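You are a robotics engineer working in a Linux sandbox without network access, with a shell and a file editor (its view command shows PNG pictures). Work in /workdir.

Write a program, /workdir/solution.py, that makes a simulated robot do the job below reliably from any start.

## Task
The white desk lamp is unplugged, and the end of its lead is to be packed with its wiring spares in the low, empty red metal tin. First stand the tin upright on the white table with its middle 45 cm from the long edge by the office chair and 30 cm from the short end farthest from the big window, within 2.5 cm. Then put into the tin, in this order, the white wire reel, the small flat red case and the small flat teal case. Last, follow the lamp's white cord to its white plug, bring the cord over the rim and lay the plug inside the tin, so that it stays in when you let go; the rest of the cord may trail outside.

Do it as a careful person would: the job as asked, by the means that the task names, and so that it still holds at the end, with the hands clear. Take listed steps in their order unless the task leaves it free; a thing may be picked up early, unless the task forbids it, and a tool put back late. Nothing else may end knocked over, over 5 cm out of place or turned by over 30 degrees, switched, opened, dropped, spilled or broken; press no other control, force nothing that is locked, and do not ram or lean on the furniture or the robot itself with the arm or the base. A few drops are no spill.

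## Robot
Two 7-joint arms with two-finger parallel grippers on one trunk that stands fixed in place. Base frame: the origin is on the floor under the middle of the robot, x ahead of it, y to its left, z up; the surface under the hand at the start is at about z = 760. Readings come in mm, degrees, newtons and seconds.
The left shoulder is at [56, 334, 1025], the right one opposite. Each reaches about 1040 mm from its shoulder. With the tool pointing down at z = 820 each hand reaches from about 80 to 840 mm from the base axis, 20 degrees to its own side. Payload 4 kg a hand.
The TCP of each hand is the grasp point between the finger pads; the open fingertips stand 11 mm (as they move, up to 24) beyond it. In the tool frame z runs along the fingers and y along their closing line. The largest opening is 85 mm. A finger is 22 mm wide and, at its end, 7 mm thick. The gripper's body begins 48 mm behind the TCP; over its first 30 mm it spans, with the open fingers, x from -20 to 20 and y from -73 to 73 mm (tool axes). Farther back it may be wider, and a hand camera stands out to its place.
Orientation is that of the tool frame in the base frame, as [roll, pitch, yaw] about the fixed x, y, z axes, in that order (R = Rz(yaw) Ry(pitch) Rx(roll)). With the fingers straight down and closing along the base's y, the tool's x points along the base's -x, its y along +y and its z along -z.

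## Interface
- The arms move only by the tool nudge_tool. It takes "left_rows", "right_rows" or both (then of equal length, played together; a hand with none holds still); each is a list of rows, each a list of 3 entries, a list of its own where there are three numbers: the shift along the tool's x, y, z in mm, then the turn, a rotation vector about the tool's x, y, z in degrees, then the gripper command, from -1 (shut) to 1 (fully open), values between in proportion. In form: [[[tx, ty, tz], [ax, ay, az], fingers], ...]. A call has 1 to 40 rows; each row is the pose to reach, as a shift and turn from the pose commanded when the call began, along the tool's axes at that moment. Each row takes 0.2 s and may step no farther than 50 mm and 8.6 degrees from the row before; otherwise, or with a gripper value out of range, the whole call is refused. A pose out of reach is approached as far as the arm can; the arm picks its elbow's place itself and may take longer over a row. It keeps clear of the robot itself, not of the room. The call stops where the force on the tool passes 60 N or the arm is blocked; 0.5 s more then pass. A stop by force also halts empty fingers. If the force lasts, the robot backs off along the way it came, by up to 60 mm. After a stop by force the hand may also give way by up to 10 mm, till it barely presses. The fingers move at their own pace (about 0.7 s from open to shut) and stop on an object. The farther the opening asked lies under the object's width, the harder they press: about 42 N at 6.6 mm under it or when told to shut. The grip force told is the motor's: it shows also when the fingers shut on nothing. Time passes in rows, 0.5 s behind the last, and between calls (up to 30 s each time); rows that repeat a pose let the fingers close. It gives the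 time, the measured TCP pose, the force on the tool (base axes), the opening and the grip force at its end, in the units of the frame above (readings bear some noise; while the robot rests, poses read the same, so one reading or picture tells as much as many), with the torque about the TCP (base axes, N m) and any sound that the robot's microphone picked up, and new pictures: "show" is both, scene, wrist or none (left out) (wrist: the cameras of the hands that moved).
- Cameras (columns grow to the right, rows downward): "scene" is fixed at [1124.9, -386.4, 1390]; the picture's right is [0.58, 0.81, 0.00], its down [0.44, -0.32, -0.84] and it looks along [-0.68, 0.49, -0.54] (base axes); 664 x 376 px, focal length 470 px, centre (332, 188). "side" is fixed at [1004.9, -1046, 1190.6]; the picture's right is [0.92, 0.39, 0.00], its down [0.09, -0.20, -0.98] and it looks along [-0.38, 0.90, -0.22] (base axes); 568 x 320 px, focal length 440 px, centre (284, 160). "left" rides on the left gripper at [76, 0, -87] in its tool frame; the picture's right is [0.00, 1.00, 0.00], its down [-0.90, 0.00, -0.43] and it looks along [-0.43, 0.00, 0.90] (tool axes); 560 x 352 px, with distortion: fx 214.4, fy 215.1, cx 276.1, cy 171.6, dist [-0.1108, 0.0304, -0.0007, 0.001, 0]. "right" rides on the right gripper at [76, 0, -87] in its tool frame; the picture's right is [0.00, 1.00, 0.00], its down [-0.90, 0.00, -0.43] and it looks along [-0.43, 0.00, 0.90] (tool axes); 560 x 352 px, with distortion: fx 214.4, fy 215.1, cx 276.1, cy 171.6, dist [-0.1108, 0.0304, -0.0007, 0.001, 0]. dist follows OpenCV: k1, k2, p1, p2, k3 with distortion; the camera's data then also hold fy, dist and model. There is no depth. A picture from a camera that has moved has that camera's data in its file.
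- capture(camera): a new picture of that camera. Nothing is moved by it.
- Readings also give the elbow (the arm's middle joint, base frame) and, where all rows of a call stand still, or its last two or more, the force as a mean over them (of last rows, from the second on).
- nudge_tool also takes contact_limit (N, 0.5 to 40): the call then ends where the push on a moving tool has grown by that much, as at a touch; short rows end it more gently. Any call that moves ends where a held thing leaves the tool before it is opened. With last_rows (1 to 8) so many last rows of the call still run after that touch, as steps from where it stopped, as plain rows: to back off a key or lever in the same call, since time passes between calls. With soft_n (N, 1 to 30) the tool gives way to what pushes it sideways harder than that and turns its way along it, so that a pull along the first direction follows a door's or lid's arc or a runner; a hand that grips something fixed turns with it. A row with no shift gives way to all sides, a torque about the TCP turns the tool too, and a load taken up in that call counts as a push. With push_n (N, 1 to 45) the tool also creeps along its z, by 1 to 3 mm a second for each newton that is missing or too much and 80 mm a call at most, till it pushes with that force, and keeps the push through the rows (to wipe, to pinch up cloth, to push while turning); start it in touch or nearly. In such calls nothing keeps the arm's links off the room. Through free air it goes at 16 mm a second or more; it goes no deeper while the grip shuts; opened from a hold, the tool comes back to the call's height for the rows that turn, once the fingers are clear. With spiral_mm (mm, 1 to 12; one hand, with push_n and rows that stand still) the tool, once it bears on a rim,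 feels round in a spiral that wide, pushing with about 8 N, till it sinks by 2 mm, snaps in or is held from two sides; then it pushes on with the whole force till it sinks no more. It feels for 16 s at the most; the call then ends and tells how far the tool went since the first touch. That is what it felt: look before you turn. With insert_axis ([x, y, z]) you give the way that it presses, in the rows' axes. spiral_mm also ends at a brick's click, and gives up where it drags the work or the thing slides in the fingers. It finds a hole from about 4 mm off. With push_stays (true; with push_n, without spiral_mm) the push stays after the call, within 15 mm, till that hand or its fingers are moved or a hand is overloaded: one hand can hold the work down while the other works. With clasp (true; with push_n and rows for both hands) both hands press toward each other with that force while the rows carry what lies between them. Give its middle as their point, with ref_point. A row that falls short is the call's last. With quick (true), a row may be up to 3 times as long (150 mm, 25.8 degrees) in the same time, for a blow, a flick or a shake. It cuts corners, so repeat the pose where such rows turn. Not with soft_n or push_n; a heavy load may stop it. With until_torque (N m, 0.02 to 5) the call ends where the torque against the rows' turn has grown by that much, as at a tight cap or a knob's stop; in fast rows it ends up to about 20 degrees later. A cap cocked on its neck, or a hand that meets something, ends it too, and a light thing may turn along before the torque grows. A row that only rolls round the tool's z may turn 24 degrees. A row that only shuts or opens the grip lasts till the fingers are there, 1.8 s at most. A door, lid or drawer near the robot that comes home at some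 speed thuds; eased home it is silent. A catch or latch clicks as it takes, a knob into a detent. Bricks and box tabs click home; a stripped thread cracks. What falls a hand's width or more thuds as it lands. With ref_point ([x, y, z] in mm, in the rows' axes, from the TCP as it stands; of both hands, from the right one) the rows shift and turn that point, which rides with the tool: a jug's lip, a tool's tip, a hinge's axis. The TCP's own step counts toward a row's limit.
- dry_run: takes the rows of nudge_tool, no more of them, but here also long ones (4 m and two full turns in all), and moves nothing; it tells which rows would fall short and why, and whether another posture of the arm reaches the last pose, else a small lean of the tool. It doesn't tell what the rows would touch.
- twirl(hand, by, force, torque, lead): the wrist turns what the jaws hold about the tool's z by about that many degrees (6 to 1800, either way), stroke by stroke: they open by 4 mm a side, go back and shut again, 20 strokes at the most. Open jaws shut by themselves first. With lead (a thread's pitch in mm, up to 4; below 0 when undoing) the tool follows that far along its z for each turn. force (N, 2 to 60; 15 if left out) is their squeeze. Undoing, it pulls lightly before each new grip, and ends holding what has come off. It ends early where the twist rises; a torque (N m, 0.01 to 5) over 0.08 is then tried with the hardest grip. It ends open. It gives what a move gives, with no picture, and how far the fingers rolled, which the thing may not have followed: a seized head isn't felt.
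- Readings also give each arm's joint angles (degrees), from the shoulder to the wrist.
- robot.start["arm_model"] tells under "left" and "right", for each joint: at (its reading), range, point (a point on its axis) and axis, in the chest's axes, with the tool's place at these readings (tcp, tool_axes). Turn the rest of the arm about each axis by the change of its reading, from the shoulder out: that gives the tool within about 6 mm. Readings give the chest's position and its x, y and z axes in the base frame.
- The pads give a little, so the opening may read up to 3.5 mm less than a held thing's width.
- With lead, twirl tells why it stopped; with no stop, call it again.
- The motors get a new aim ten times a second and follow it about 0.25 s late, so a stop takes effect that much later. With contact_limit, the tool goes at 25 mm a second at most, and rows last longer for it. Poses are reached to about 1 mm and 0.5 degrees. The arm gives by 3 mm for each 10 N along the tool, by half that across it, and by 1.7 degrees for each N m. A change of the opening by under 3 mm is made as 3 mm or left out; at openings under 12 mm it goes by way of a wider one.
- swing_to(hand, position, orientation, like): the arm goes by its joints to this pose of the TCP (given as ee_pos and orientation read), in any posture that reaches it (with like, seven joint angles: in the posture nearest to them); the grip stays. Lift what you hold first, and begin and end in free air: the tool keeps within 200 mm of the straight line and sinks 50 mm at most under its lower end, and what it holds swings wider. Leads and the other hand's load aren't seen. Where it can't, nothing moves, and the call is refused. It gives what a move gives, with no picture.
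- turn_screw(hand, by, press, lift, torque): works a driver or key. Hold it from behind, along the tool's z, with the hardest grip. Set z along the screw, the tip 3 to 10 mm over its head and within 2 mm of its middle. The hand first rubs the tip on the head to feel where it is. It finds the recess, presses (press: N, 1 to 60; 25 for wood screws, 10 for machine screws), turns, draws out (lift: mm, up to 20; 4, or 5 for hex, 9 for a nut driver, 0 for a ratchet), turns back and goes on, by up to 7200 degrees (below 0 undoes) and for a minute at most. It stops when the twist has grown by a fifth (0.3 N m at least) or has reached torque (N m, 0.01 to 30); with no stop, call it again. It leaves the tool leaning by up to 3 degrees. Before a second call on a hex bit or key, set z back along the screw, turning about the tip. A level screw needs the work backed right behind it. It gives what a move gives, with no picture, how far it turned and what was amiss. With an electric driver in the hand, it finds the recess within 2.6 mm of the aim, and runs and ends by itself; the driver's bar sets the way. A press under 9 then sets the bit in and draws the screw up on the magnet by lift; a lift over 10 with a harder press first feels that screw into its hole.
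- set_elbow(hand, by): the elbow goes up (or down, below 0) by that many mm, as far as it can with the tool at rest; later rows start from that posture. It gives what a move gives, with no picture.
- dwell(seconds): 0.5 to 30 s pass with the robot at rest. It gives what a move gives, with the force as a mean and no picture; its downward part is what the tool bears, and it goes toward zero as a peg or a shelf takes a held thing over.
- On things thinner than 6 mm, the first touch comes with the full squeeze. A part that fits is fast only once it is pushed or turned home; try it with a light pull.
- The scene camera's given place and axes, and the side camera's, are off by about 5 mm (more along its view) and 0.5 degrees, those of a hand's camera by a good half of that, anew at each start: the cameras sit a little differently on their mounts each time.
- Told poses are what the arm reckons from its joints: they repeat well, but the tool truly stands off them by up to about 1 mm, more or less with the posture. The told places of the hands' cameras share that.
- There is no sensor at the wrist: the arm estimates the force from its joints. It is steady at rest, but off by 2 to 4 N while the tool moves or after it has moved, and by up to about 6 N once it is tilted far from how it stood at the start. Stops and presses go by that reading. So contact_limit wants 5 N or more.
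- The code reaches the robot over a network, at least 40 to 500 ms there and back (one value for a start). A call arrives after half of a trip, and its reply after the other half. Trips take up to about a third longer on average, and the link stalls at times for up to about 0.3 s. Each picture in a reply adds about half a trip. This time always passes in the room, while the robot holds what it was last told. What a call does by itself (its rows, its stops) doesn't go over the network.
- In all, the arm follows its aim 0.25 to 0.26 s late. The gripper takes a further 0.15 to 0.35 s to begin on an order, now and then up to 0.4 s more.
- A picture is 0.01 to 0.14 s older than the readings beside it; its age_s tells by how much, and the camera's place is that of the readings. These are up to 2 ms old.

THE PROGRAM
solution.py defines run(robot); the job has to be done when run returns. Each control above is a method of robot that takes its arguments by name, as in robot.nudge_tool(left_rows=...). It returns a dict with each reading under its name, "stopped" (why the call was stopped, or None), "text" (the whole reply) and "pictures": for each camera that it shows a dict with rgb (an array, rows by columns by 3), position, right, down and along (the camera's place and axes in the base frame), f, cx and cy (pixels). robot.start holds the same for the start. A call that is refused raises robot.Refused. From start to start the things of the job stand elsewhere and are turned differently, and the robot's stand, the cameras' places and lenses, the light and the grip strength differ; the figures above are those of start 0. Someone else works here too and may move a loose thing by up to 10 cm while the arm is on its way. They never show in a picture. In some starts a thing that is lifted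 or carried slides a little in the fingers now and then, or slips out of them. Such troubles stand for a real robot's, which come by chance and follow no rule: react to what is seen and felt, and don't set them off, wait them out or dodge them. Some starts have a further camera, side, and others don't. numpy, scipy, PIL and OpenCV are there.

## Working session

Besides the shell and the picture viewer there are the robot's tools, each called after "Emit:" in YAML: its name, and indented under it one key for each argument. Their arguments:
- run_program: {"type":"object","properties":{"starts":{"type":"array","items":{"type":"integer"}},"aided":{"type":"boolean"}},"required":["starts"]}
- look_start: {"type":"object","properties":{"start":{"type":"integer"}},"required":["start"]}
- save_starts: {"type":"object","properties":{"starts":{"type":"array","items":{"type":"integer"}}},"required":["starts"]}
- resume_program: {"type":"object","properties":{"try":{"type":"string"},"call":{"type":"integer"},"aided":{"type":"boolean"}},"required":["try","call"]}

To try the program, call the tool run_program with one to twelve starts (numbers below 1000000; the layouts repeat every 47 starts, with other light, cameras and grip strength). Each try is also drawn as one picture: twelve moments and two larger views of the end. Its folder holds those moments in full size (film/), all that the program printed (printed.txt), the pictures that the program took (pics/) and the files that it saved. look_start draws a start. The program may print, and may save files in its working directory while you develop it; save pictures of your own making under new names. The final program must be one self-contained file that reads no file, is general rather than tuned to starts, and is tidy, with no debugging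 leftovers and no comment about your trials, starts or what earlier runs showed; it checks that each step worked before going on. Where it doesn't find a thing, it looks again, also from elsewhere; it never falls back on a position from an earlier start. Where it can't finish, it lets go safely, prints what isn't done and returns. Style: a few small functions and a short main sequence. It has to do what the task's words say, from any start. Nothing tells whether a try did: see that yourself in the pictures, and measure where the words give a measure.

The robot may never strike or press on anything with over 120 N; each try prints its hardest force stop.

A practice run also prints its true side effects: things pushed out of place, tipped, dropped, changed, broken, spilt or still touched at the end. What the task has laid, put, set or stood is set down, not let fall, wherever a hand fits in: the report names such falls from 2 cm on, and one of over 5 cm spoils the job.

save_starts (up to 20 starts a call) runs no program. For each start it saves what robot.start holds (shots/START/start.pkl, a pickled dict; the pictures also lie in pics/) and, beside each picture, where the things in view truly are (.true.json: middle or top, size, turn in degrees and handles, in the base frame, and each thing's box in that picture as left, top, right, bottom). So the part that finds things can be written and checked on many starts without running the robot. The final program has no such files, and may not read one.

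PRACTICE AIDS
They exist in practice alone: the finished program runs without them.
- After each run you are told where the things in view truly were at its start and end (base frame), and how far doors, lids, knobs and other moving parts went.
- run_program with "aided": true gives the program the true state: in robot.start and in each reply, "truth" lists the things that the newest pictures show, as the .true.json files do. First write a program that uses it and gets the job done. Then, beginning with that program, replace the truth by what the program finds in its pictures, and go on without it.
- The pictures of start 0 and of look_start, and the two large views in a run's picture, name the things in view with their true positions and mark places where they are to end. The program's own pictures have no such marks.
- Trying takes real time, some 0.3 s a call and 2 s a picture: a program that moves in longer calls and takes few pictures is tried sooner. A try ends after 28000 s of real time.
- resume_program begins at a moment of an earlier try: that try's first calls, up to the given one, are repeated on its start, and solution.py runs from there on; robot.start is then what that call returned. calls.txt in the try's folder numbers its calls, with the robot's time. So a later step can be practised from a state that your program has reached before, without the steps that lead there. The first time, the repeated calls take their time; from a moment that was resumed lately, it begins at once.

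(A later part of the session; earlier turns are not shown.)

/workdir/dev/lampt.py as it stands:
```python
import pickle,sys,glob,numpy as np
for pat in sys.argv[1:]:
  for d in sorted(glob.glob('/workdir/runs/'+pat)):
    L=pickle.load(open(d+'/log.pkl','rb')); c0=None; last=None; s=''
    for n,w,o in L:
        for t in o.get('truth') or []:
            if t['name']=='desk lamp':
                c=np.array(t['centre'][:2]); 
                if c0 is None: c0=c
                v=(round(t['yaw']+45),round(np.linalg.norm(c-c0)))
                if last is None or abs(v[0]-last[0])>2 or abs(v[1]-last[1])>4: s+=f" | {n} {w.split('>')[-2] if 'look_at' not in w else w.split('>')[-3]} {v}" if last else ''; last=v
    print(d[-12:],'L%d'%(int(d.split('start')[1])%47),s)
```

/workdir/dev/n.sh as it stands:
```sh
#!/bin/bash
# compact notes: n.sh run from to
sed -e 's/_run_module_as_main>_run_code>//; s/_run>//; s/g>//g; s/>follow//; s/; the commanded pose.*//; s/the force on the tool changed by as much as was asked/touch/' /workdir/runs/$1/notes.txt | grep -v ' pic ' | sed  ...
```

Emit:
run_program:
  starts: [541,588,635,682,430,477,524,433,480,405,403,434]
  aided: true

```text
start 541: the program ran to its end; ended at 510 s after 268 calls; force stops 0; side effects: none; picture: runs/045_start541/film.png
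truly, at the start (base frame, mm): scrap tin middle [537.0, 190.0, 790.0], turned 46.0 degrees; art table top top [1153.0, -403.0, 760.0], turned -45.0 degrees; wire reel middle [682.0, -165.0, 770.0], turned 48.0 degrees; clip case middle [450.0, -57.0, 767.0], turned 28.0 degrees; washer case middle [793.0, -45.0, 767.0], turned -151.0 degrees; desk lamp plug middle [1035.0, 521.0, 780.0], turned -135.0 degrees
truly, at the end (base frame, mm): scrap tin middle [815.0, 146.0, 790.0], turned 56.0 degrees; wire reel middle [825.0, 139.0, 774.0], turned 54.0 degrees; clip case middle [825.0, 138.0, 791.0], turned 53.0 degrees; washer case middle [828.0, 136.0, 805.0], turned -126.0 degrees; desk lamp plug middle [799.0, 159.0, 805.0], turned 143.0 degrees
truly, parts that move: desk lamp head turns from 0 (shut) to 70 (open) degrees: -0 at the start, -0 to -0 on the way, -0 at the end; desk lamp switch slides from 0 (shut) to 16 (open) mm: 0 at the start, 0 to 0 on the way, 0 at the end
Trouble in putting the red case into the tin: the red case isn't as it was last seen.
Trouble in laying the plug into the tin: the plug lies askew in the fingers.
Trouble in laying the plug into the tin: the plug doesn't lie down in the tin.
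Trouble in laying the plug into the tin: the grip on the plug is 0 mm wide.
The tin stands at its place, packed.
END plug [-20, -4, 45] t15 lamp 16.0 layings 2

start 588: the program ran to its end; ended at 553 s after 261 calls; force stops 0; side effects: none; picture: runs/045_start588/film.png
truly, at the start (base frame, mm): scrap tin middle [537.0, 190.0, 790.0], turned 46.0 degrees; wire reel middle [682.0, -164.0, 770.0], turned 48.0 degrees; clip case middle [450.0, -57.0, 767.0], turned 28.0 degrees; washer case middle [793.0, -45.0, 767.0], turned -151.0 degrees; desk lamp plug middle [1034.0, 521.0, 780.0], turned -135.0 degrees
truly, at the end (base frame, mm): scrap tin middle [835.0, 153.0, 790.0], turned 33.0 degrees; wire reel middle [843.0, 141.0, 774.0], turned 12.0 degrees; clip case middle [841.0, 142.0, 791.0], turned 28.0 degrees; washer case middle [842.0, 139.0, 805.0], turned -152.0 degrees; desk lamp plug middle [824.0, 172.0, 826.0], turned -53.0 degrees
truly, parts that move: desk lamp head turns from 0 (shut) to 70 (open) degrees: -0 at the start, -0 to -0 on the way, -0 at the end; desk lamp switch slides from 0 (shut) to 16 (open) mm: 0 at the start, 0 to 0 on the way, 0 at the end
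Trouble in putting the reel into the tin: the reel isn't as it was last seen.
Trouble in laying the plug into the tin: the plug doesn't lie down in the tin.
Trouble in laying the plug into the tin: the plug doesn't lie down in the tin.
The tin stands at its place, packed.
END plug [-22, 4, 66] t86 lamp 13.0 layings 3

start 635: the program ran to its end; ended at 466 s after 264 calls; force stops 0; side effects: none; picture: runs/045_start635/film.png
truly, at the start (base frame, mm): scrap tin middle [537.0, 190.0, 790.0], turned 46.0 degrees; art table top top [1153.0, -403.0, 760.0], turned -45.0 degrees; wire reel middle [682.0, -165.0, 770.0], turned 48.0 degrees; clip case middle [450.0, -57.0, 767.0], turned 28.0 degrees; washer case middle [793.0, -45.0, 767.0], turned -151.0 degrees; desk lamp plug middle [1035.0, 521.0, 780.0], turned -135.0 degrees
truly, at the end (base frame, mm): scrap tin middle [819.0, 141.0, 790.0], turned 47.0 degrees; wire reel middle [827.0, 131.0, 774.0], turned 47.0 degrees; clip case middle [828.0, 132.0, 791.0], turned 44.0 degrees; washer case middle [830.0, 133.0, 805.0], turned -132.0 degrees; desk lamp plug middle [802.0, 162.0, 821.0], turned -163.0 degrees
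truly, parts that move: desk lamp head turns from 0 (shut) to 70 (open) degrees: -0 at the start, -0 to -0 on the way, -0 at the end; desk lamp switch slides from 0 (shut) to 16 (open) mm: 0 at the start, 0 to 0 on the way, -0 at the end
Trouble in putting the teal case into the tin: the teal case isn't as it was last seen.
Trouble in laying the plug into the tin: the plug doesn't lie down in the tin.
Trouble in laying the plug into the tin: the plug doesn't lie down in the tin.
The tin stands at its place, packed.
END plug [-27, 1, 61] t33 lamp 24.0 layings 3

start 682: the program ran to its end; ended at 718 s after 372 calls; force stops 0; side effects: none; picture: runs/045_start682/film.png
truly, at the start (base frame, mm): scrap tin middle [537.0, 190.0, 790.0], turned 46.0 degrees; art table top top [1153.0, -403.0, 760.0], turned -45.0 degrees; wire reel middle [682.0, -164.0, 770.0], turned 48.0 degrees; clip case middle [450.0, -57.0, 767.0], turned 28.0 degrees; washer case middle [793.0, -45.0, 767.0], turned -151.0 degrees; desk lamp plug middle [1034.0, 521.0, 780.0], turned -135.0 degrees
truly, at the end (base frame, mm): scrap tin middle [822.0, 149.0, 790.0], turned 45.0 degrees; wire reel middle [831.0, 139.0, 774.0], turned 44.0 degrees; clip case middle [831.0, 140.0, 791.0], turned 40.0 degrees; washer case middle [833.0, 136.0, 805.0], turned -139.0 degrees; desk lamp plug middle [816.0, 167.0, 820.0], turned 171.0 degrees
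truly, parts that move: desk lamp head turns from 0 (shut) to 70 (open) degrees: -0 at the start, -0 to -0 on the way, -0 at the end; desk lamp switch slides from 0 (shut) to 16 (open) mm: 0 at the start, 0 to 0 on the way, 0 at the end
Trouble in laying the plug into the tin: the plug lies askew in the fingers.
Trouble in laying the plug into the tin: the plug lies askew in the fingers.
Trouble in laying the plug into the tin: the plug lies askew in the fingers.
Trouble in laying the plug into the tin: the plug lies askew in the fingers.
Trouble in laying the plug into the tin: the plug lies askew in the fingers.
Trouble in laying the plug into the tin: the plug lies askew in the fingers.
Trouble in laying the plug into the tin: the plug doesn't go down into the tin.
Trouble in laying the plug into the tin: the plug lies askew in the fingers.
The tin stands at its place, packed.
END plug [-17, 7, 60] t41 lamp 21.0 layings 1

start 430: the program ran to its end; ended at 536 s after 240 calls; force stops 0; side effects: none; picture: runs/045_start430/film.png
truly, at the start (base frame, mm): scrap tin middle [350.0, -46.0, 790.0], turned 5.0 degrees; art table top top [1082.0, -473.0, 760.0], turned -45.0 degrees; wire reel middle [721.0, -114.0, 770.0], turned 37.0 degrees; clip case middle [612.0, -141.0, 767.0], turned -63.0 degrees; washer case middle [600.0, -33.0, 767.0], turned 80.0 degrees; desk lamp plug middle [925.0, 390.0, 781.0], turned -135.0 degrees; thread spool middle [714.0, -389.0, 782.0], turned -45.0 degrees
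truly, at the end (base frame, mm): scrap tin middle [750.0, 82.0, 790.0], turned 39.0 degrees; art table top top [1082.0, -473.0, 760.0], turned -45.0 degrees; wire reel middle [755.0, 70.0, 774.0], turned -1.0 degrees; clip case middle [754.0, 70.0, 791.0], turned -157.0 degrees; washer case middle [756.0, 67.0, 805.0], turned 20.0 degrees; desk lamp plug middle [755.0, 106.0, 828.0], turned 110.0 degrees
truly, parts that move: desk lamp head turns from 0 (shut) to 70 (open) degrees: -0 at the start, -0 to -0 on the way, -0 at the end; desk lamp switch slides from 0 (shut) to 16 (open) mm: 0 at the start, 0 to 0 on the way, 0 at the end
Trouble in laying the plug into the tin: the plug doesn't lie down in the tin.
Trouble in laying the plug into the tin: the plug doesn't lie down in the tin.
The tin stands at its place, packed.
END plug [-17, 18, 68] t85 lamp 0.0 layings 3

start 477: the program ran to its end; ended at 433 s after 234 calls; force stops 0; side effects: none; picture: runs/045_start477/film.png
truly, at the start (base frame, mm): scrap tin middle [350.0, -46.0, 790.0], turned 5.0 degrees; wire reel middle [721.0, -115.0, 770.0], turned 37.0 degrees; clip case middle [612.0, -141.0, 767.0], turned -63.0 degrees; washer case middle [600.0, -33.0, 767.0], turned 80.0 degrees; desk lamp plug middle [925.0, 390.0, 781.0], turned -136.0 degrees
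truly, at the end (base frame, mm): scrap tin middle [744.0, 70.0, 790.0], turned 44.0 degrees; wire reel middle [750.0, 58.0, 774.0], turned 5.0 degrees; clip case middle [749.0, 59.0, 791.0], turned -154.0 degrees; washer case middle [751.0, 55.0, 805.0], turned 23.0 degrees; desk lamp plug middle [742.0, 94.0, 812.0], turned 116.0 degrees
truly, parts that move: desk lamp head turns from 0 (shut) to 70 (open) degrees: -0 at the start, -0 to -0 on the way, -0 at the end; desk lamp switch slides from 0 (shut) to 16 (open) mm: 0 at the start, 0 to 0 on the way, 0 at the end
Trouble in laying the plug into the tin: the plug doesn't lie down in the tin.
Trouble in laying the plug into the tin: the plug doesn't lie down in the tin.
The tin stands at its place, packed.
END plug [-21, 12, 52] t30 lamp 0.0 layings 3

start 524: the program ran to its end; ended at 403 s after 198 calls; force stops 0; side effects: none; picture: runs/045_start524/film.png
truly, at the start (base frame, mm): scrap tin middle [350.0, -46.0, 790.0], turned 5.0 degrees; art table top top [1082.0, -474.0, 760.0], turned -45.0 degrees; wire reel middle [721.0, -115.0, 770.0], turned 37.0 degrees; clip case middle [612.0, -141.0, 767.0], turned -63.0 degrees; washer case middle [600.0, -33.0, 767.0], turned 80.0 degrees; desk lamp plug middle [925.0, 390.0, 781.0], turned -136.0 degrees; thread spool middle [714.0, -389.0, 782.0], turned -45.0 degrees
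truly, at the end (base frame, mm): scrap tin middle [756.0, 78.0, 790.0], turned 70.0 degrees; art table top top [1082.0, -474.0, 760.0], turned -45.0 degrees; wire reel middle [767.0, 71.0, 774.0], turned 33.0 degrees; clip case middle [765.0, 72.0, 791.0], turned -125.0 degrees; washer case middle [769.0, 69.0, 805.0], turned 51.0 degrees; desk lamp plug middle [743.0, 98.0, 815.0], turned 145.0 degrees
truly, parts that move: desk lamp head turns from 0 (shut) to 70 (open) degrees: -0 at the start, -0 to -0 on the way, -0 at the end; desk lamp switch slides from 0 (shut) to 16 (open) mm: 0 at the start, 0 to 0 on the way, 0 at the end
Trouble in laying the plug into the tin: the plug doesn't lie down in the tin.
The tin stands at its place, packed.
END plug [-24, 1, 55] t57 lamp 0.0 layings 2

start 433: the program ran to its end; ended at 299 s after 161 calls; force stops 0; side effects: none; picture: runs/045_start433/film.png
truly, at the start (base frame, mm): scrap tin middle [721.0, -74.0, 790.0], turned -10.0 degrees; art table top top [1117.0, -438.0, 760.0], turned -45.0 degrees; wire reel middle [586.0, -276.0, 770.0], turned -26.0 degrees; clip case middle [495.0, 197.0, 767.0], turned 62.0 degrees; washer case middle [598.0, -152.0, 767.0], turned -25.0 degrees; desk lamp plug middle [932.0, 107.0, 779.0], turned 32.0 degrees
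truly, at the end (base frame, mm): scrap tin middle [785.0, 103.0, 790.0], turned 13.0 degrees; wire reel middle [795.0, 93.0, 774.0], turned -27.0 degrees; clip case middle [794.0, 92.0, 791.0], turned 39.0 degrees; washer case middle [795.0, 90.0, 805.0], turned 39.0 degrees; desk lamp plug middle [771.0, 111.0, 812.0], turned 46.0 degrees
truly, parts that move: desk lamp head turns from 0 (shut) to 70 (open) degrees: -0 at the start, -0 to -0 on the way, -0 at the end; desk lamp switch slides from 0 (shut) to 16 (open) mm: 0 at the start, 0 to 0 on the way, -0 at the end; stapler arm turns from 0 (shut) to 9 (open) degrees: -0 at the start, -0 to -0 on the way, -0 at the end
The tin stands at its place, packed.
END plug [-15, -6, 52] t21 lamp 18.0 layings 1

start 480: the program ran to its end; ended at 375 s after 199 calls; force stops 0; side effects: none; picture: runs/045_start480/film.png
truly, at the start (base frame, mm): scrap tin middle [721.0, -74.0, 790.0], turned -10.0 degrees; art table top top [1117.0, -438.0, 760.0], turned -45.0 degrees; wire reel middle [586.0, -276.0, 770.0], turned -26.0 degrees; clip case middle [495.0, 197.0, 767.0], turned 62.0 degrees; washer case middle [598.0, -152.0, 767.0], turned -25.0 degrees; desk lamp plug middle [932.0, 107.0, 779.0], turned 32.0 degrees; thread spool middle [750.0, -354.0, 782.0], turned -45.0 degrees
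truly, at the end (base frame, mm): scrap tin middle [782.0, 102.0, 790.0], turned -3.0 degrees; art table top top [1117.0, -438.0, 760.0], turned -45.0 degrees; wire reel middle [787.0, 92.0, 774.0], turned -44.0 degrees; clip case middle [788.0, 90.0, 791.0], turned 24.0 degrees; washer case middle [789.0, 88.0, 805.0], turned 24.0 degrees; desk lamp plug middle [791.0, 130.0, 820.0], turned 96.0 degrees
truly, parts that move: desk lamp head turns from 0 (shut) to 70 (open) degrees: -0 at the start, -0 to -0 on the way, -0 at the end; desk lamp switch slides from 0 (shut) to 16 (open) mm: 0 at the start, 0 to 0 on the way, 0 at the end; stapler arm turns from 0 (shut) to 9 (open) degrees: -0 at the start, -0 to -0 on the way, -0 at the end
Trouble in laying the plug into the tin: the plug doesn't lie down in the tin.
The tin stands at its place, packed.
END plug [-17, 24, 60] t11 lamp 16.0 layings 2

start 405: the program ran to its end; ended at 535 s after 318 calls; force stops 0; side effects: none; picture: runs/045_start405/film.png
truly, at the start (base frame, mm): scrap tin middle [832.0, 122.0, 790.0], turned 7.0 degrees; wire reel middle [811.0, -118.0, 770.0], turned 13.0 degrees; clip case middle [562.0, -69.0, 767.0], turned -164.0 degrees; washer case middle [780.0, -49.0, 767.0], turned 132.0 degrees; desk lamp plug middle [1004.0, 562.0, 781.0], turned -123.0 degrees
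truly, at the end (base frame, mm): scrap tin middle [785.0, 179.0, 790.0], turned 21.0 degrees; wire reel middle [794.0, 168.0, 774.0], turned -33.0 degrees; clip case middle [794.0, 169.0, 791.0], turned -138.0 degrees; washer case middle [796.0, 167.0, 805.0], turned 45.0 degrees; desk lamp plug middle [767.0, 189.0, 815.0], turned -45.0 degrees
truly, parts that move: desk lamp head turns from 0 (shut) to 70 (open) degrees: -0 at the start, -0 to -0 on the way, -0 at the end; desk lamp switch slides from 0 (shut) to 16 (open) mm: 0 at the start, 0 to 0 on the way, 0 at the end; stapler arm turns from 0 (shut) to 9 (open) degrees: -0 at the start, -0 to -0 on the way, -0 at the end
Trouble in putting the reel into the tin: the reel left the fingers.
Trouble in laying the plug into the tin: the grip on the plug is 0 mm wide.
Trouble in laying the plug into the tin: the grip on the plug is 0 mm wide.
Trouble in laying the plug into the tin: the grip on the plug is 0 mm wide.
Trouble in laying the plug into the tin: the plug left the fingers.
The tin stands at its place, packed.
END plug [-20, -6, 55] t53 lamp 16.0 layings 1

start 403: the program ran to its end; ended at 1094 s after 608 calls; force stops 0; side effects: scrap tin tipped; picture: runs/045_start403/film.png
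truly, at the start (base frame, mm): scrap tin middle [538.0, 76.0, 790.0], turned 180.0 degrees; art table top top [1082.0, -403.0, 760.0], turned -45.0 degrees; wire reel middle [593.0, -261.0, 770.0], turned -9.0 degrees; clip case middle [675.0, -12.0, 767.0], turned -164.0 degrees; washer case middle [832.0, -151.0, 767.0], turned -143.0 degrees; desk lamp plug middle [889.0, 147.0, 779.0], turned -136.0 degrees
truly, at the end (base frame, mm): scrap tin middle [815.0, 128.0, 804.0], turned -138.0 degrees; art table top top [1082.0, -403.0, 760.0], turned -45.0 degrees; wire reel middle [807.0, 134.0, 786.0], turned -124.0 degrees; clip case middle [829.0, 109.0, 792.0], turned -119.0 degrees; washer case middle [870.0, 58.0, 767.0], turned -116.0 degrees; desk lamp plug middle [793.0, 357.0, 779.0], turned -158.0 degrees
truly, parts that move: desk lamp head turns from 0 (shut) to 70 (open) degrees: -0 at the start, -0 to -0 on the way, -0 at the end; desk lamp switch slides from 0 (shut) to 16 (open) mm: 0 at the start, 0 to 0 on the way, -0 at the end; stapler arm turns from 0 (shut) to 9 (open) degrees: -0 at the start, -0 to -0 on the way, -0 at the end
Trouble in putting the reel into the tin: the reel left the fingers.
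Trouble in putting the teal case into the tin: the teal case left the fingers.
Trouble in putting the teal case into the tin: the teal case isn't as it was last seen.
Trouble in laying the plug into the tin: the plug left the fingers.
Trouble in laying the plug into the tin: the plug doesn't lie down in the tin.
Trouble in laying the plug into the tin: the plug is not to be seen.
Trouble in laying the plug into the tin: the plug lies askew in the fingers.
Trouble in laying the plug into the tin: the fingers met something at the plug.
Trouble in laying the plug into the tin: the fingers met something at the plug.
Trouble in laying the plug into the tin: the grip on the plug is 0 mm wide.
Trouble in laying the plug into the tin: the tin isn't as it was last seen.
Trouble in laying the plug into the tin: the tin isn't as it was last seen.
Trouble in standing the tin at its place: the tin isn't as it was last seen.
Trouble in standing the tin at its place: the tin isn't as it was last seen.
Trouble in standing the tin at its place: the tin isn't as it was last seen.
Trouble in standing the tin at its place: the tin isn't as it was last seen.
Trouble in standing the tin at its place: the tin isn't as it was last seen.
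Trouble in standing the tin at its place: the tin isn't as it was last seen.
Trouble in standing the tin at its place: the tin isn't as it was last seen.
Trouble in standing the tin at its place: the tin isn't as it was last seen.
Not done: standing the tin at its place, and what follows it.
END plug [-190, 129, 19] t26 lamp 14.0 layings 1

start 434: the program ran to its end; ended at 455 s after 231 calls; force stops 0; side effects: none; picture: runs/045_start434/film.png
truly, at the start (base frame, mm): scrap tin middle [520.0, 31.0, 790.0], turned 158.0 degrees; wire reel middle [328.0, -3.0, 770.0], turned 134.0 degrees; clip case middle [492.0, -164.0, 767.0], turned -59.0 degrees; washer case middle [777.0, -194.0, 767.0], turned 50.0 degrees; desk lamp plug middle [773.0, 272.0, 781.0], turned 72.0 degrees; thread spool middle [714.0, -318.0, 782.0], turned -45.0 degrees
truly, at the end (base frame, mm): scrap tin middle [753.0, 145.0, 790.0], turned 158.0 degrees; wire reel middle [761.0, 134.0, 774.0], turned 113.0 degrees; clip case middle [759.0, 133.0, 791.0], turned -154.0 degrees; washer case middle [757.0, 130.0, 805.0], turned 14.0 degrees; desk lamp plug middle [748.0, 166.0, 808.0], turned 103.0 degrees
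truly, parts that move: desk lamp head turns from 0 (shut) to 70 (open) degrees: -0 at the start, -0 to -0 on the way, -0 at the end; desk lamp switch slides from 0 (shut) to 16 (open) mm: 0 at the start, 0 to 0 on the way, 0 at the end
Trouble in standing the tin at its place: the tin isn't as it was last seen.
Trouble in laying the plug into the tin: the plug doesn't lie down in the tin.
The tin stands at its place, packed.
END plug [-19, 10, 48] t12 lamp 0.0 layings 2
```

```bash
cd /workdir; bash dev/n.sh 045_start403 | grep -nE 'plan.*strain|in tin|short|TROUBLE|>> lay' | sed -n '14,44p' | cut -c1-230; python dev/lampt.py '045*' | cut -c1-200
```

```text
252:>> lay_plug
262:   plan ('left', 60, 11.9, [279.0, 449.0, 59.0], 'mark', -23.1) side askew 8 tip 10,0 tilt 13 lean 9 twist 87 gap 30 BERTH yaw 90 dip 15 roll 0 tilt 27 lean 0 twist 54 strain 87
271:TROUBLE the plug left the fingers
272:>> lay_plug
291:   plan ('left', 66, 13.7, [279.0, 449.0, 60.0], 'mark', -25.0) side askew 23 tip 5,9 tilt 45 lean -0 twist 74 gap 30 BERTH yaw 180 dip 15 roll -0 tilt 9 lean 0 twist 36 strain 37
307:short 17.1 predicted 56.9
325:   in tin: reel [14, 0, 14] t0 red case [14, -1, 31] t0 teal case [16, -1, 45] t0 plug [-56, -14, 65] t85 tin-goal [-4.1 -1. ] tilt 0
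326:   plug in tin [-8.4 -1.7 51.4] body [ 1.  -1.  52.7] cord [-0.1 -0.6  0.8] top [1.  0.1 0.1] 41.6 white [88.3]
327:TROUBLE the plug doesn't lie down in the tin
328:>> lay_plug
342:   in tin: reel [14, 0, 14] t0 red case [14, -1, 31] t0 teal case [16, -1, 45] t0 plug [-56, -14, 65] t85 tin-goal [-4.1 -1. ] tilt 0
343:   plug in tin [ 9.4  1.6 47.9] body [-0.1  1.1 47.3] cord [-0.  -0.6  0.8] top [-1.  -0.1 -0.1] 49.6 white [81.6]
403:TROUBLE the plug is not to be seen
404:>> lay_plug
420:   in tin: reel [14, 0, 14] t0 red case [14, -1, 31] t0 teal case [16, -1, 45] t0 plug [-56, -14, 65] t85 tin-goal [-4.1 -1. ] tilt 0
421:   plug in tin [10.1  2.6 43. ] body [ 0.7  2.  42.4] cord [-0.  -0.5  0.9] top [-1.  -0.1 -0.1] 52.9 white [82.4]
444:   plan ('left', 84, 49.9, [276.0, 449.0, 59.0], 'mark', -83.3) face askew 12 tip 15,-4 tilt 33 lean 33 twist 23 gap 5 BERTH yaw 45 dip 75 roll 45 tilt 22 lean 11 twist 31 strain 64
452:TROUBLE the plug lies askew in the fingers
459:>> lay_plug
472:   plan ('left', 30, 22.0, [276.0, 449.0, 59.0], 'mark', -50.9) sleeve askew 0 tip -10,-25 tilt 32 lean -12 twist 12 gap 30 BERTH yaw -45 dip 75 roll -30 tilt 9 lean 7 twist 128 strain 96
478:TROUBLE the fingers met something at the plug
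479:>> lay_plug
491:   plan ('left', 60, 6.7, [276.0, 449.0, 59.0], 'mark', -32.9) side askew 0 tip 0,-4 tilt 12 lean 11 twist 62 gap 30 BERTH yaw -75 dip 60 roll -0 tilt 12 lean 0 twist 70 strain 43
497:TROUBLE the fingers met something at the plug
498:>> lay_plug
509:   plan ('left', 30, 14.5, [276.0, 449.0, 59.0], 'mark', -40.5) sleeve askew 0 tip 32,-5 tilt 33 lean 11 twist 16 gap 30 BERTH yaw 60 dip 60 roll 135 tilt 43 lean -17 twist 42 strain 29
517:TROUBLE the grip on the plug is 0 mm wide
518:>> lay_plug
535:   in tin: reel [10, 3, 14] t0 red case [-4, -5, 31] t0 teal case [5, -10, 45] t0 plug [115, -168, 19] t27 tin-goal [ 83.9 189. ] tilt 0
536:TROUBLE the tin isn't as it was last seen
551:   in tin: reel [10, 3, 14] t0 red case [-4, -5, 31] t0 teal case [5, -10, 45] t0 plug [115, -168, 19] t27 tin-goal [ 83.9 189. ] tilt 0
045_start403 L27  | 240 inspect_tin (14, 17)
045_start405 L29  | 243 inspect_plug (11, 14) | 298 lower_plug (16, 20)
045_start430 L7 
045_start433 L10  | 140 lower_plug (18, 24)
045_start434 L11 
045_start477 L7 
045_start480 L10  | 138 lower_plug (16, 19)
045_start524 L7 
045_start541 L24  | 135 inspect_plug (16, 20)
045_start588 L24  | 142 inspect_plug (13, 15)
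045_start635 L24  | 135 inspect_plug (11, 12) | 157 lower_plug (23, 31)
045_start682 L24  | 123 inspect_plug (10, 11) | 289 lower_plug (21, 27)
```

View /workdir/runs/045_start403/film.png

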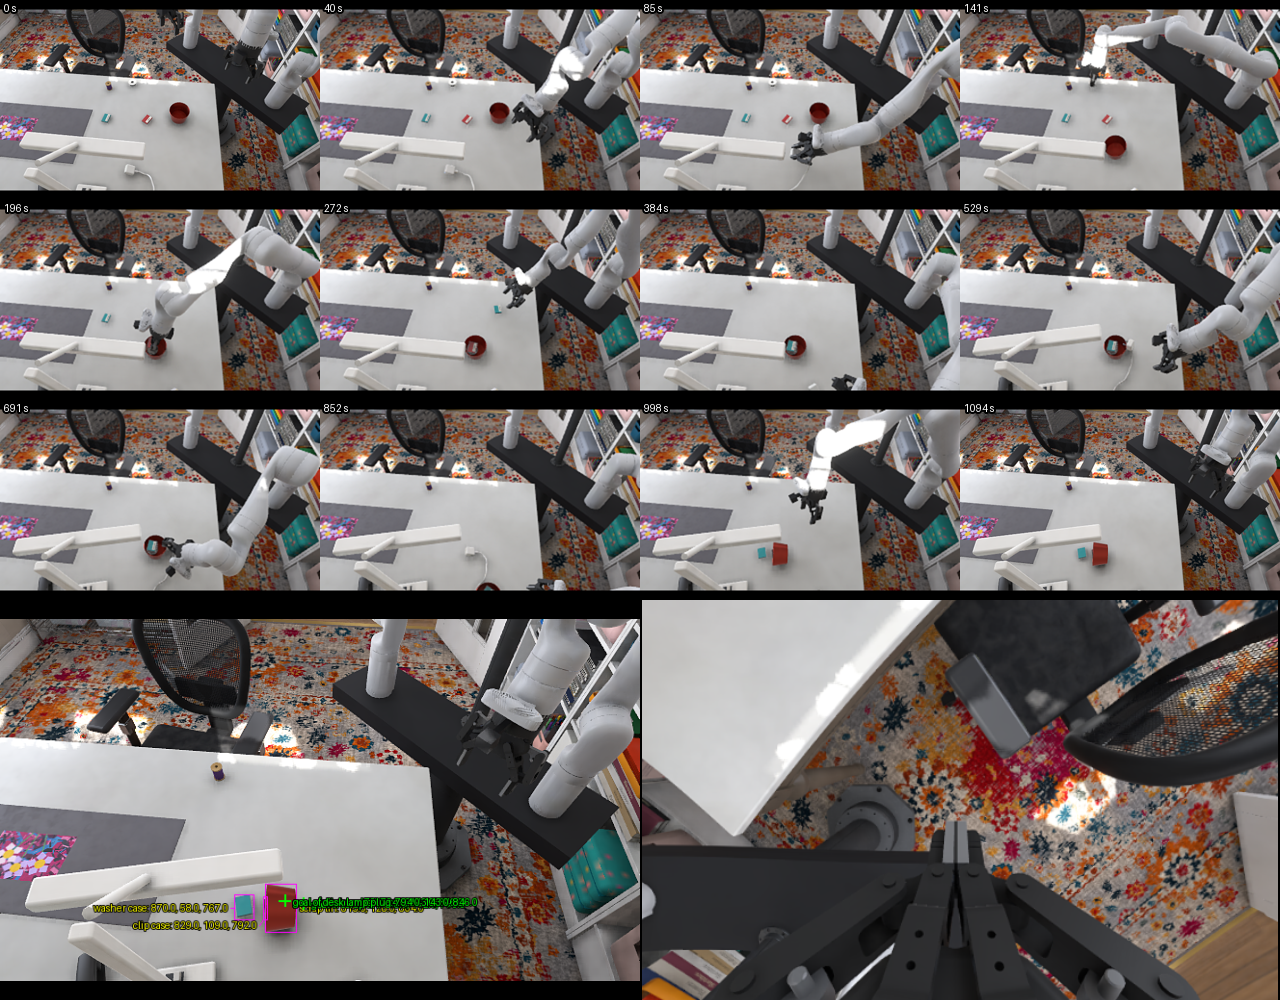

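```bash
cd /workdir; cat dev/show.py; bash dev/n.sh 045_start403 300 312 | cut -c1-190; bash dev/n.sh 045_start403 509 536 | cut -c1-190; grep ' pic ' runs/045_start403/notes.txt | awk '$1>225 {print $1, $NF}' | sed 's/_run_module_as_main>_run_code>//; s/g>//g; s/attempt>//; s/>look$//; s/RESUME>_run>//' | tr '\n' ';' | cut -c1-2500
```

```text
import sys,pickle,glob
from common import *
ims=[]
for a in sys.argv[2:]:
    run,ns=a.split(':'); L={n:(w,o) for n,w,o in pickle.load(open(glob.glob(f'/workdir/runs/{run}')[0]+'/log.pkl','rb'))}
    for n in ns.split(','):
        n=list(L)[int(n)] if int(n)<0 else int(n)
        for k,p in L[n][1]['pictures'].items():
            ims.append(lab(p['rgb'],f'{run[-7:]} {n} {k}'))
sheet(ims,int(sys.argv[1]),'/workdir/tmp/a.png')
225 attempt>lay_plutake>move l t 398.1 [793.8, 334.4, 847.7] [-179.1, -44.6, -74.3] F [1.2, -3.6, -4.4] w 36.3 34.6 [-20, 73, -11, 33, -35, 77, 100] 1151  
226 lay_plulower_plutravel>move l t 399.0 [794.1, 334.4, 849.5] [-179.1, -44.6, -74.2] F [2.2, -2.0, -4.0] w 36.3 34.2 [-20, 73, -11, 33, -35, 77, 100] 1151  
227 lay_plulower_plutravel>move l t 405.2 [735.3, 157.4, 901.2] [180.0, -8.9, -50.5] F [5.3, 2.8, -3.2] w 35.9 34.1 [16, 56, 14, 44, -18, 75, 45] 1258  
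228 lay_plulower_plutravel>move l t 406.4 [734.2, 156.6, 882.4] [179.9, -8.9, -50.5] F [3.4, -2.1, -2.8] w 35.9 34.9 [16, 57, 13, 46, -18, 72, 46] 1255  
   fit tin 1 103 [746.1 142.5] err [ 1.1 -0.5] 0.0
230 attempt>lay_plulower_plumove l t 407.4 [734.5, 157.4, 877.0] [-180.0, -9.0, -50.3] F [3.0, -1.3, -3.5] w 35.9 34.6 [16, 57, 13, 47, -18, 71, 46] 1254  
231 attempt>lay_plulower_plufeel l t 409.8 [734.6, 158.3, 844.7] [-180.0, -9.0, -50.3] F [2.5, -1.4, -1.1] w 35.9 34.3 [16, 58, 13, 50, -18, 66, 46] 1244 stopped in row 9 (left hand): touch
short 17.1 predicted 56.9
233 attempt>lay_plulower_plumove l t 410.8 [733.3, 157.9, 845.3] [179.9, -8.9, -50.2] F [3.2, -0.2, -4.1] w 35.9 35.1 [16, 58, 12, 50, -18, 67, 46] 1245  
234 attempt>lay_plulower_plulet_go>grip l t 412.4 [733.1, 158.1, 846.0] [179.9, -9.3, -50.2] F [4.4, -0.2, -1.6] w 44.0 9.9 [16, 58, 12, 51, -18, 66, 47] 1248  
235 lay_plulower_plulet_go>move l t 415.0 [724.7, 169.6, 944.6] [180.0, -8.9, -50.3] F [5.3, 1.2, -4.6] w 43.7 9.1 [15, 52, 12, 44, -16, 78, 45] 1281  
>> inspect_tin
236 inspect_tin>look_at>travel>move l t 417.1 [606.9, 197.5, 944.0] [179.9, -8.8, -50.2] F [3.1, 1.6, -3.6] w 85.1 0.0 [18, 34, 13, 79, -15, 62, 49] 1371  
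   plan ('left', 30, 14.5, [276.0, 449.0, 59.0], 'mark', -40.5) sleeve askew 0 tip 32,-5 tilt 33 lean 11 twist 16 gap 30 BERTH yaw 60 dip 60 roll 135 tilt 43 lean -17 twist 42 strain 29
435 lay_plutake>travel>move l t 800.1 [797.0, 345.5, 887.8] [167.5, -30.7, 16.3] F [2.5, -0.4, -1.3] w 85.1 0.0 [-14, 48, -19, 75, 18, 26, -22] 1306  
confirm_plug 2.5 [-1.8 -0.   0. ]
437 attempt>lay_plutake>grip l t 802.4 [797.2, 345.8, 888.1] [167.1, -30.9, 16.6] F [3.1, -0.6, -3.5] w 30.3 0.1 [-14, 48, -20, 75, 18, 26, -22] 1306  
438 attempt>lay_plutake>move l t 803.2 [809.2, 343.9, 869.6] [167.4, -31.5, 16.9] F [1.7, -0.9, -2.2] w 30.3 0.1 [-12, 51, -18, 74, 18, 24, -23] 1293  
439 attempt>lay_plutake>feel l t 805.6 [832.1, 341.3, 834.1] [167.0, -31.0, 16.6] F [1.1, 0.1, -0.1] w 30.3 0.0 [-12, 56, -18, 69, 18, 24, -22] 1260  
441 attempt>lay_plutake>grip l t 807.4 [833.0, 341.8, 837.1] [167.1, -31.3, 16.6] F [3.6, -2.8, 0.8] w 0.0 25.0 [-12, 56, -18, 69, 18, 24, -22] 1261  
442 attempt>lay_plutake>grip l t 809.2 [832.9, 341.7, 837.3] [167.1, -31.3, 16.6] F [2.8, -2.5, -3.2] w 30.0 0.1 [-12, 56, -18, 69, 18, 24, -22] 1261  
TROUBLE the grip on the plug is 0 mm wide
>> lay_plug
>> inspect_tin
443 inspect_tin>look_at>travel>move l t 810.8 [832.5, 341.5, 845.9] [167.3, -30.8, 16.4] F [3.3, -2.7, -2.6] w 85.1 0.0 [-12, 56, -18, 68, 18, 26, -21] 1265  
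444 inspect_tin>look_at>travel>move l t 812.5 [752.7, 212.9, 875.7] [-179.9, -25.1, -9.9] F [1.1, -2.6, -3.6] w 85.1 0.0 [0, 48, -18, 75, 23, 36, -16] 1311  
445 inspect_tin>look_at>travel>move l t 814.9 [672.6, 83.8, 900.3] [179.7, -60.2, 40.0] F [1.2, -0.8, -2.3] w 85.1 0.0 [73, 67, 57, 77, 13, 44, -94] 1185  
446 lay_plufresh_pluinspect_tin>look_at>travel>raise_elbow l t 817.5 [673.0, 84.2, 899.8] [179.9, -60.3, 39.8] F [0.8, -2.2, -2.6] w 85.1 0.1 [52, 56, 13, 76, 60, 61, -123] 1259  
447 inspect_tin>look_at>travel>move l t 818.3 [672.0, 84.5, 899.3] [-179.8, -60.8, 39.5] F [3.0, -3.8, -4.0] w 85.1 0.2 [53, 56, 13, 77, 61, 61, -123] 1258  
449 inspect_tin>look_at>travel>move l t 819.6 [672.2, 84.5, 899.3] [-179.9, -60.8, 39.5] F [2.8, -3.9, -4.1] w 85.1 0.0 [53, 56, 13, 77, 61, 61, -123] 1258  
450 inspect_tin>look_at>travel>move l t 822.4 [693.0, 158.6, 901.2] [179.8, -25.0, -15.5] F [0.9, -2.9, -2.6] w 85.1 0.1 [-10, 47, -46, 84, 52, 43, -37] 1313  
451 inspect_tin>look_at>travel>move l t 825.0 [713.0, 231.6, 899.3] [179.9, -60.8, -70.3] F [1.2, -3.6, -2.8] w 85.1 0.0 [-45, 92, -95, 74, 46, 52, 57] 1020  
452 lay_plufresh_pluinspect_tin>look_at>travel>raise_elbow l t 829.7 [712.9, 231.5, 899.1] [179.9, -60.7, -70.3] F [1.7, -2.4, -2.1] w 85.1 0.1 [-23, 57, -15, 75, -59, 61, 123] 1253  
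453 inspect_tin>look_at>travel>move l t 830.5 [713.5, 232.4, 899.1] [-179.8, -60.0, -70.6] F [0.6, -1.3, -3.1] w 85.1 0.1 [-23, 57, -14, 75, -58, 60, 122] 1255  
>> check_tin
455 check_tin>look_at>travel>move l t 831.8 [713.5, 232.4, 900.3] [-179.8, -60.0, -70.6] F [0.9, -2.1, -2.5] w 85.1 0.0 [-23, 57, -14, 75, -58, 60, 122] 1256  
456 check_tin>look_at>travel>move l t 834.6 [677.4, 162.7, 905.3] [179.6, -25.7, -15.3] F [1.2, -2.1, -2.0] w 85.1 0.0 [40, 41, 44, 90, -50, 40, 39] 1338  
   fit tin 1 1 [748.7 144.5] err [ -83.3 -189.5] 0.0
   fit tin 3 92 [829.9 333.3] err [-2.1 -0.7] 0.0
   in tin: reel [10, 3, 14] t0 red case [-4, -5, 31] t0 teal case [5, -10, 45] t0 plug [115, -168, 19] t27 tin-goal [ 83.9 189. ] tilt 0
TROUBLE the tin isn't as it was last seen
229 RESUME>lay_plulower_plulook;232 RESUME>lay_plulower_plulook;240 lay_pluinspect_tin>look_at;246 lay_pluinspect_tin>look_at;249 lay_pluinspect_tin>check_tin>look_at;253 lay_plufresh_pluinspect_tin>look_at;259 lay_plufresh_pluinspect_tin>look_at;262 fresh_pluinspect_tin>check_tin>look_at;265 fresh_pluwhere>find_plucord_views>look_at;268 fresh_pluwhere>find_plucord_views>look_at;271 fresh_pluwhere>find_plucord_views>look_at;275 fresh_pluwhere>find_pluinspect_plulook_at;280 fresh_pluwhere>find_pluinspect_plulook_at;284 fresh_pluwhere>find_pluinspect_plulook_at;286 fresh_pluwhere>find_pluinspect_plulook_at;290 fresh_pluwhere>find_pluinspect_plulook_at;296 fresh_pluwhere>find_pluinspect_plulook_at;299 fresh_pluwhere>find_plucord_views>look_at;302 fresh_pluwhere>find_plucord_views>look_at;305 fresh_pluwhere>find_plucord_views>look_at;309 fresh_pluwhere>find_pluinspect_plulook_at;314 fresh_pluwhere>find_pluinspect_plulook_at;320 fresh_pluwhere>find_pluinspect_plulook_at;323 fresh_pluwhere>find_pluinspect_plulook_at;328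 fresh_pluwhere>find_pluinspect_plulook_at;334 fresh_pluwhere>find_pluinspect_plulook_at;340 lay_plufresh_pluinspect_tin>look_at;346 lay_plufresh_pluinspect_tin>look_at;349 fresh_pluinspect_tin>check_tin>look_at;352 fresh_pluwhere>find_plucord_views>look_at;355 fresh_pluwhere>find_plucord_views>look_at;358 fresh_pluwhere>find_plucord_views>look_at;363 fresh_pluwhere>find_pluinspect_plulook_at;368 fresh_pluwhere>find_pluinspect_plulook_at;374 fresh_pluwhere>find_pluinspect_plulook_at;376 RESUME>lay_plutake;380 RESUME>lay_plutake;391 lay_plufresh_pluinspect_plulook_at;396 lay_plufresh_pluinspect_plulook_at;401 lay_plufresh_pluinspect_plulook_at;403 RESUME>lay_plutake;408 lay_plufresh_pluinspect_plulook_at;413 lay_plufresh_pluinspect_plulook_at;418 lay_plufresh_pluinspect_plulook_at;420 RESUME>lay_plutake;425 lay_plufresh_pluinspect_plulook_at;430 lay_plufresh_pluinspect_plulook_at;434 lay_plufresh_pluinspect_plulook_at;436 RESUME>lay_plutake;440 RESUME>lay_plutake;448 lay_plufresh_pluinspect_tin>look_at;454 lay_plufresh_pluinspect_tin>look_at;457 fresh_pluinspect_tin>check_tin>look_at;461 stand_tin>plug_riders>inspect_tin>look_at;467 stand_tin>plug_riders>inspect_tin>look_at;470 plug_riders>inspect_tin>check_tin>look_at;472 RESUME>stand_tin>take;476 RESUME>stand_tin>take;484 stand_tin>check_tin>look_at;488 lay_plufresh_pluinspect_tin>look_at;494 lay_plufresh_pluinspect_tin>look_at;497 fresh_pluinspect_tin>check_tin>look_at;500 fresh_pluwhere>find_pl
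```

```bash
cd /workdir/dev; python show.py 4 045_start403:229,232,240,249,376,380,396,440,472,476,484,497
```

```text
(no output)
```

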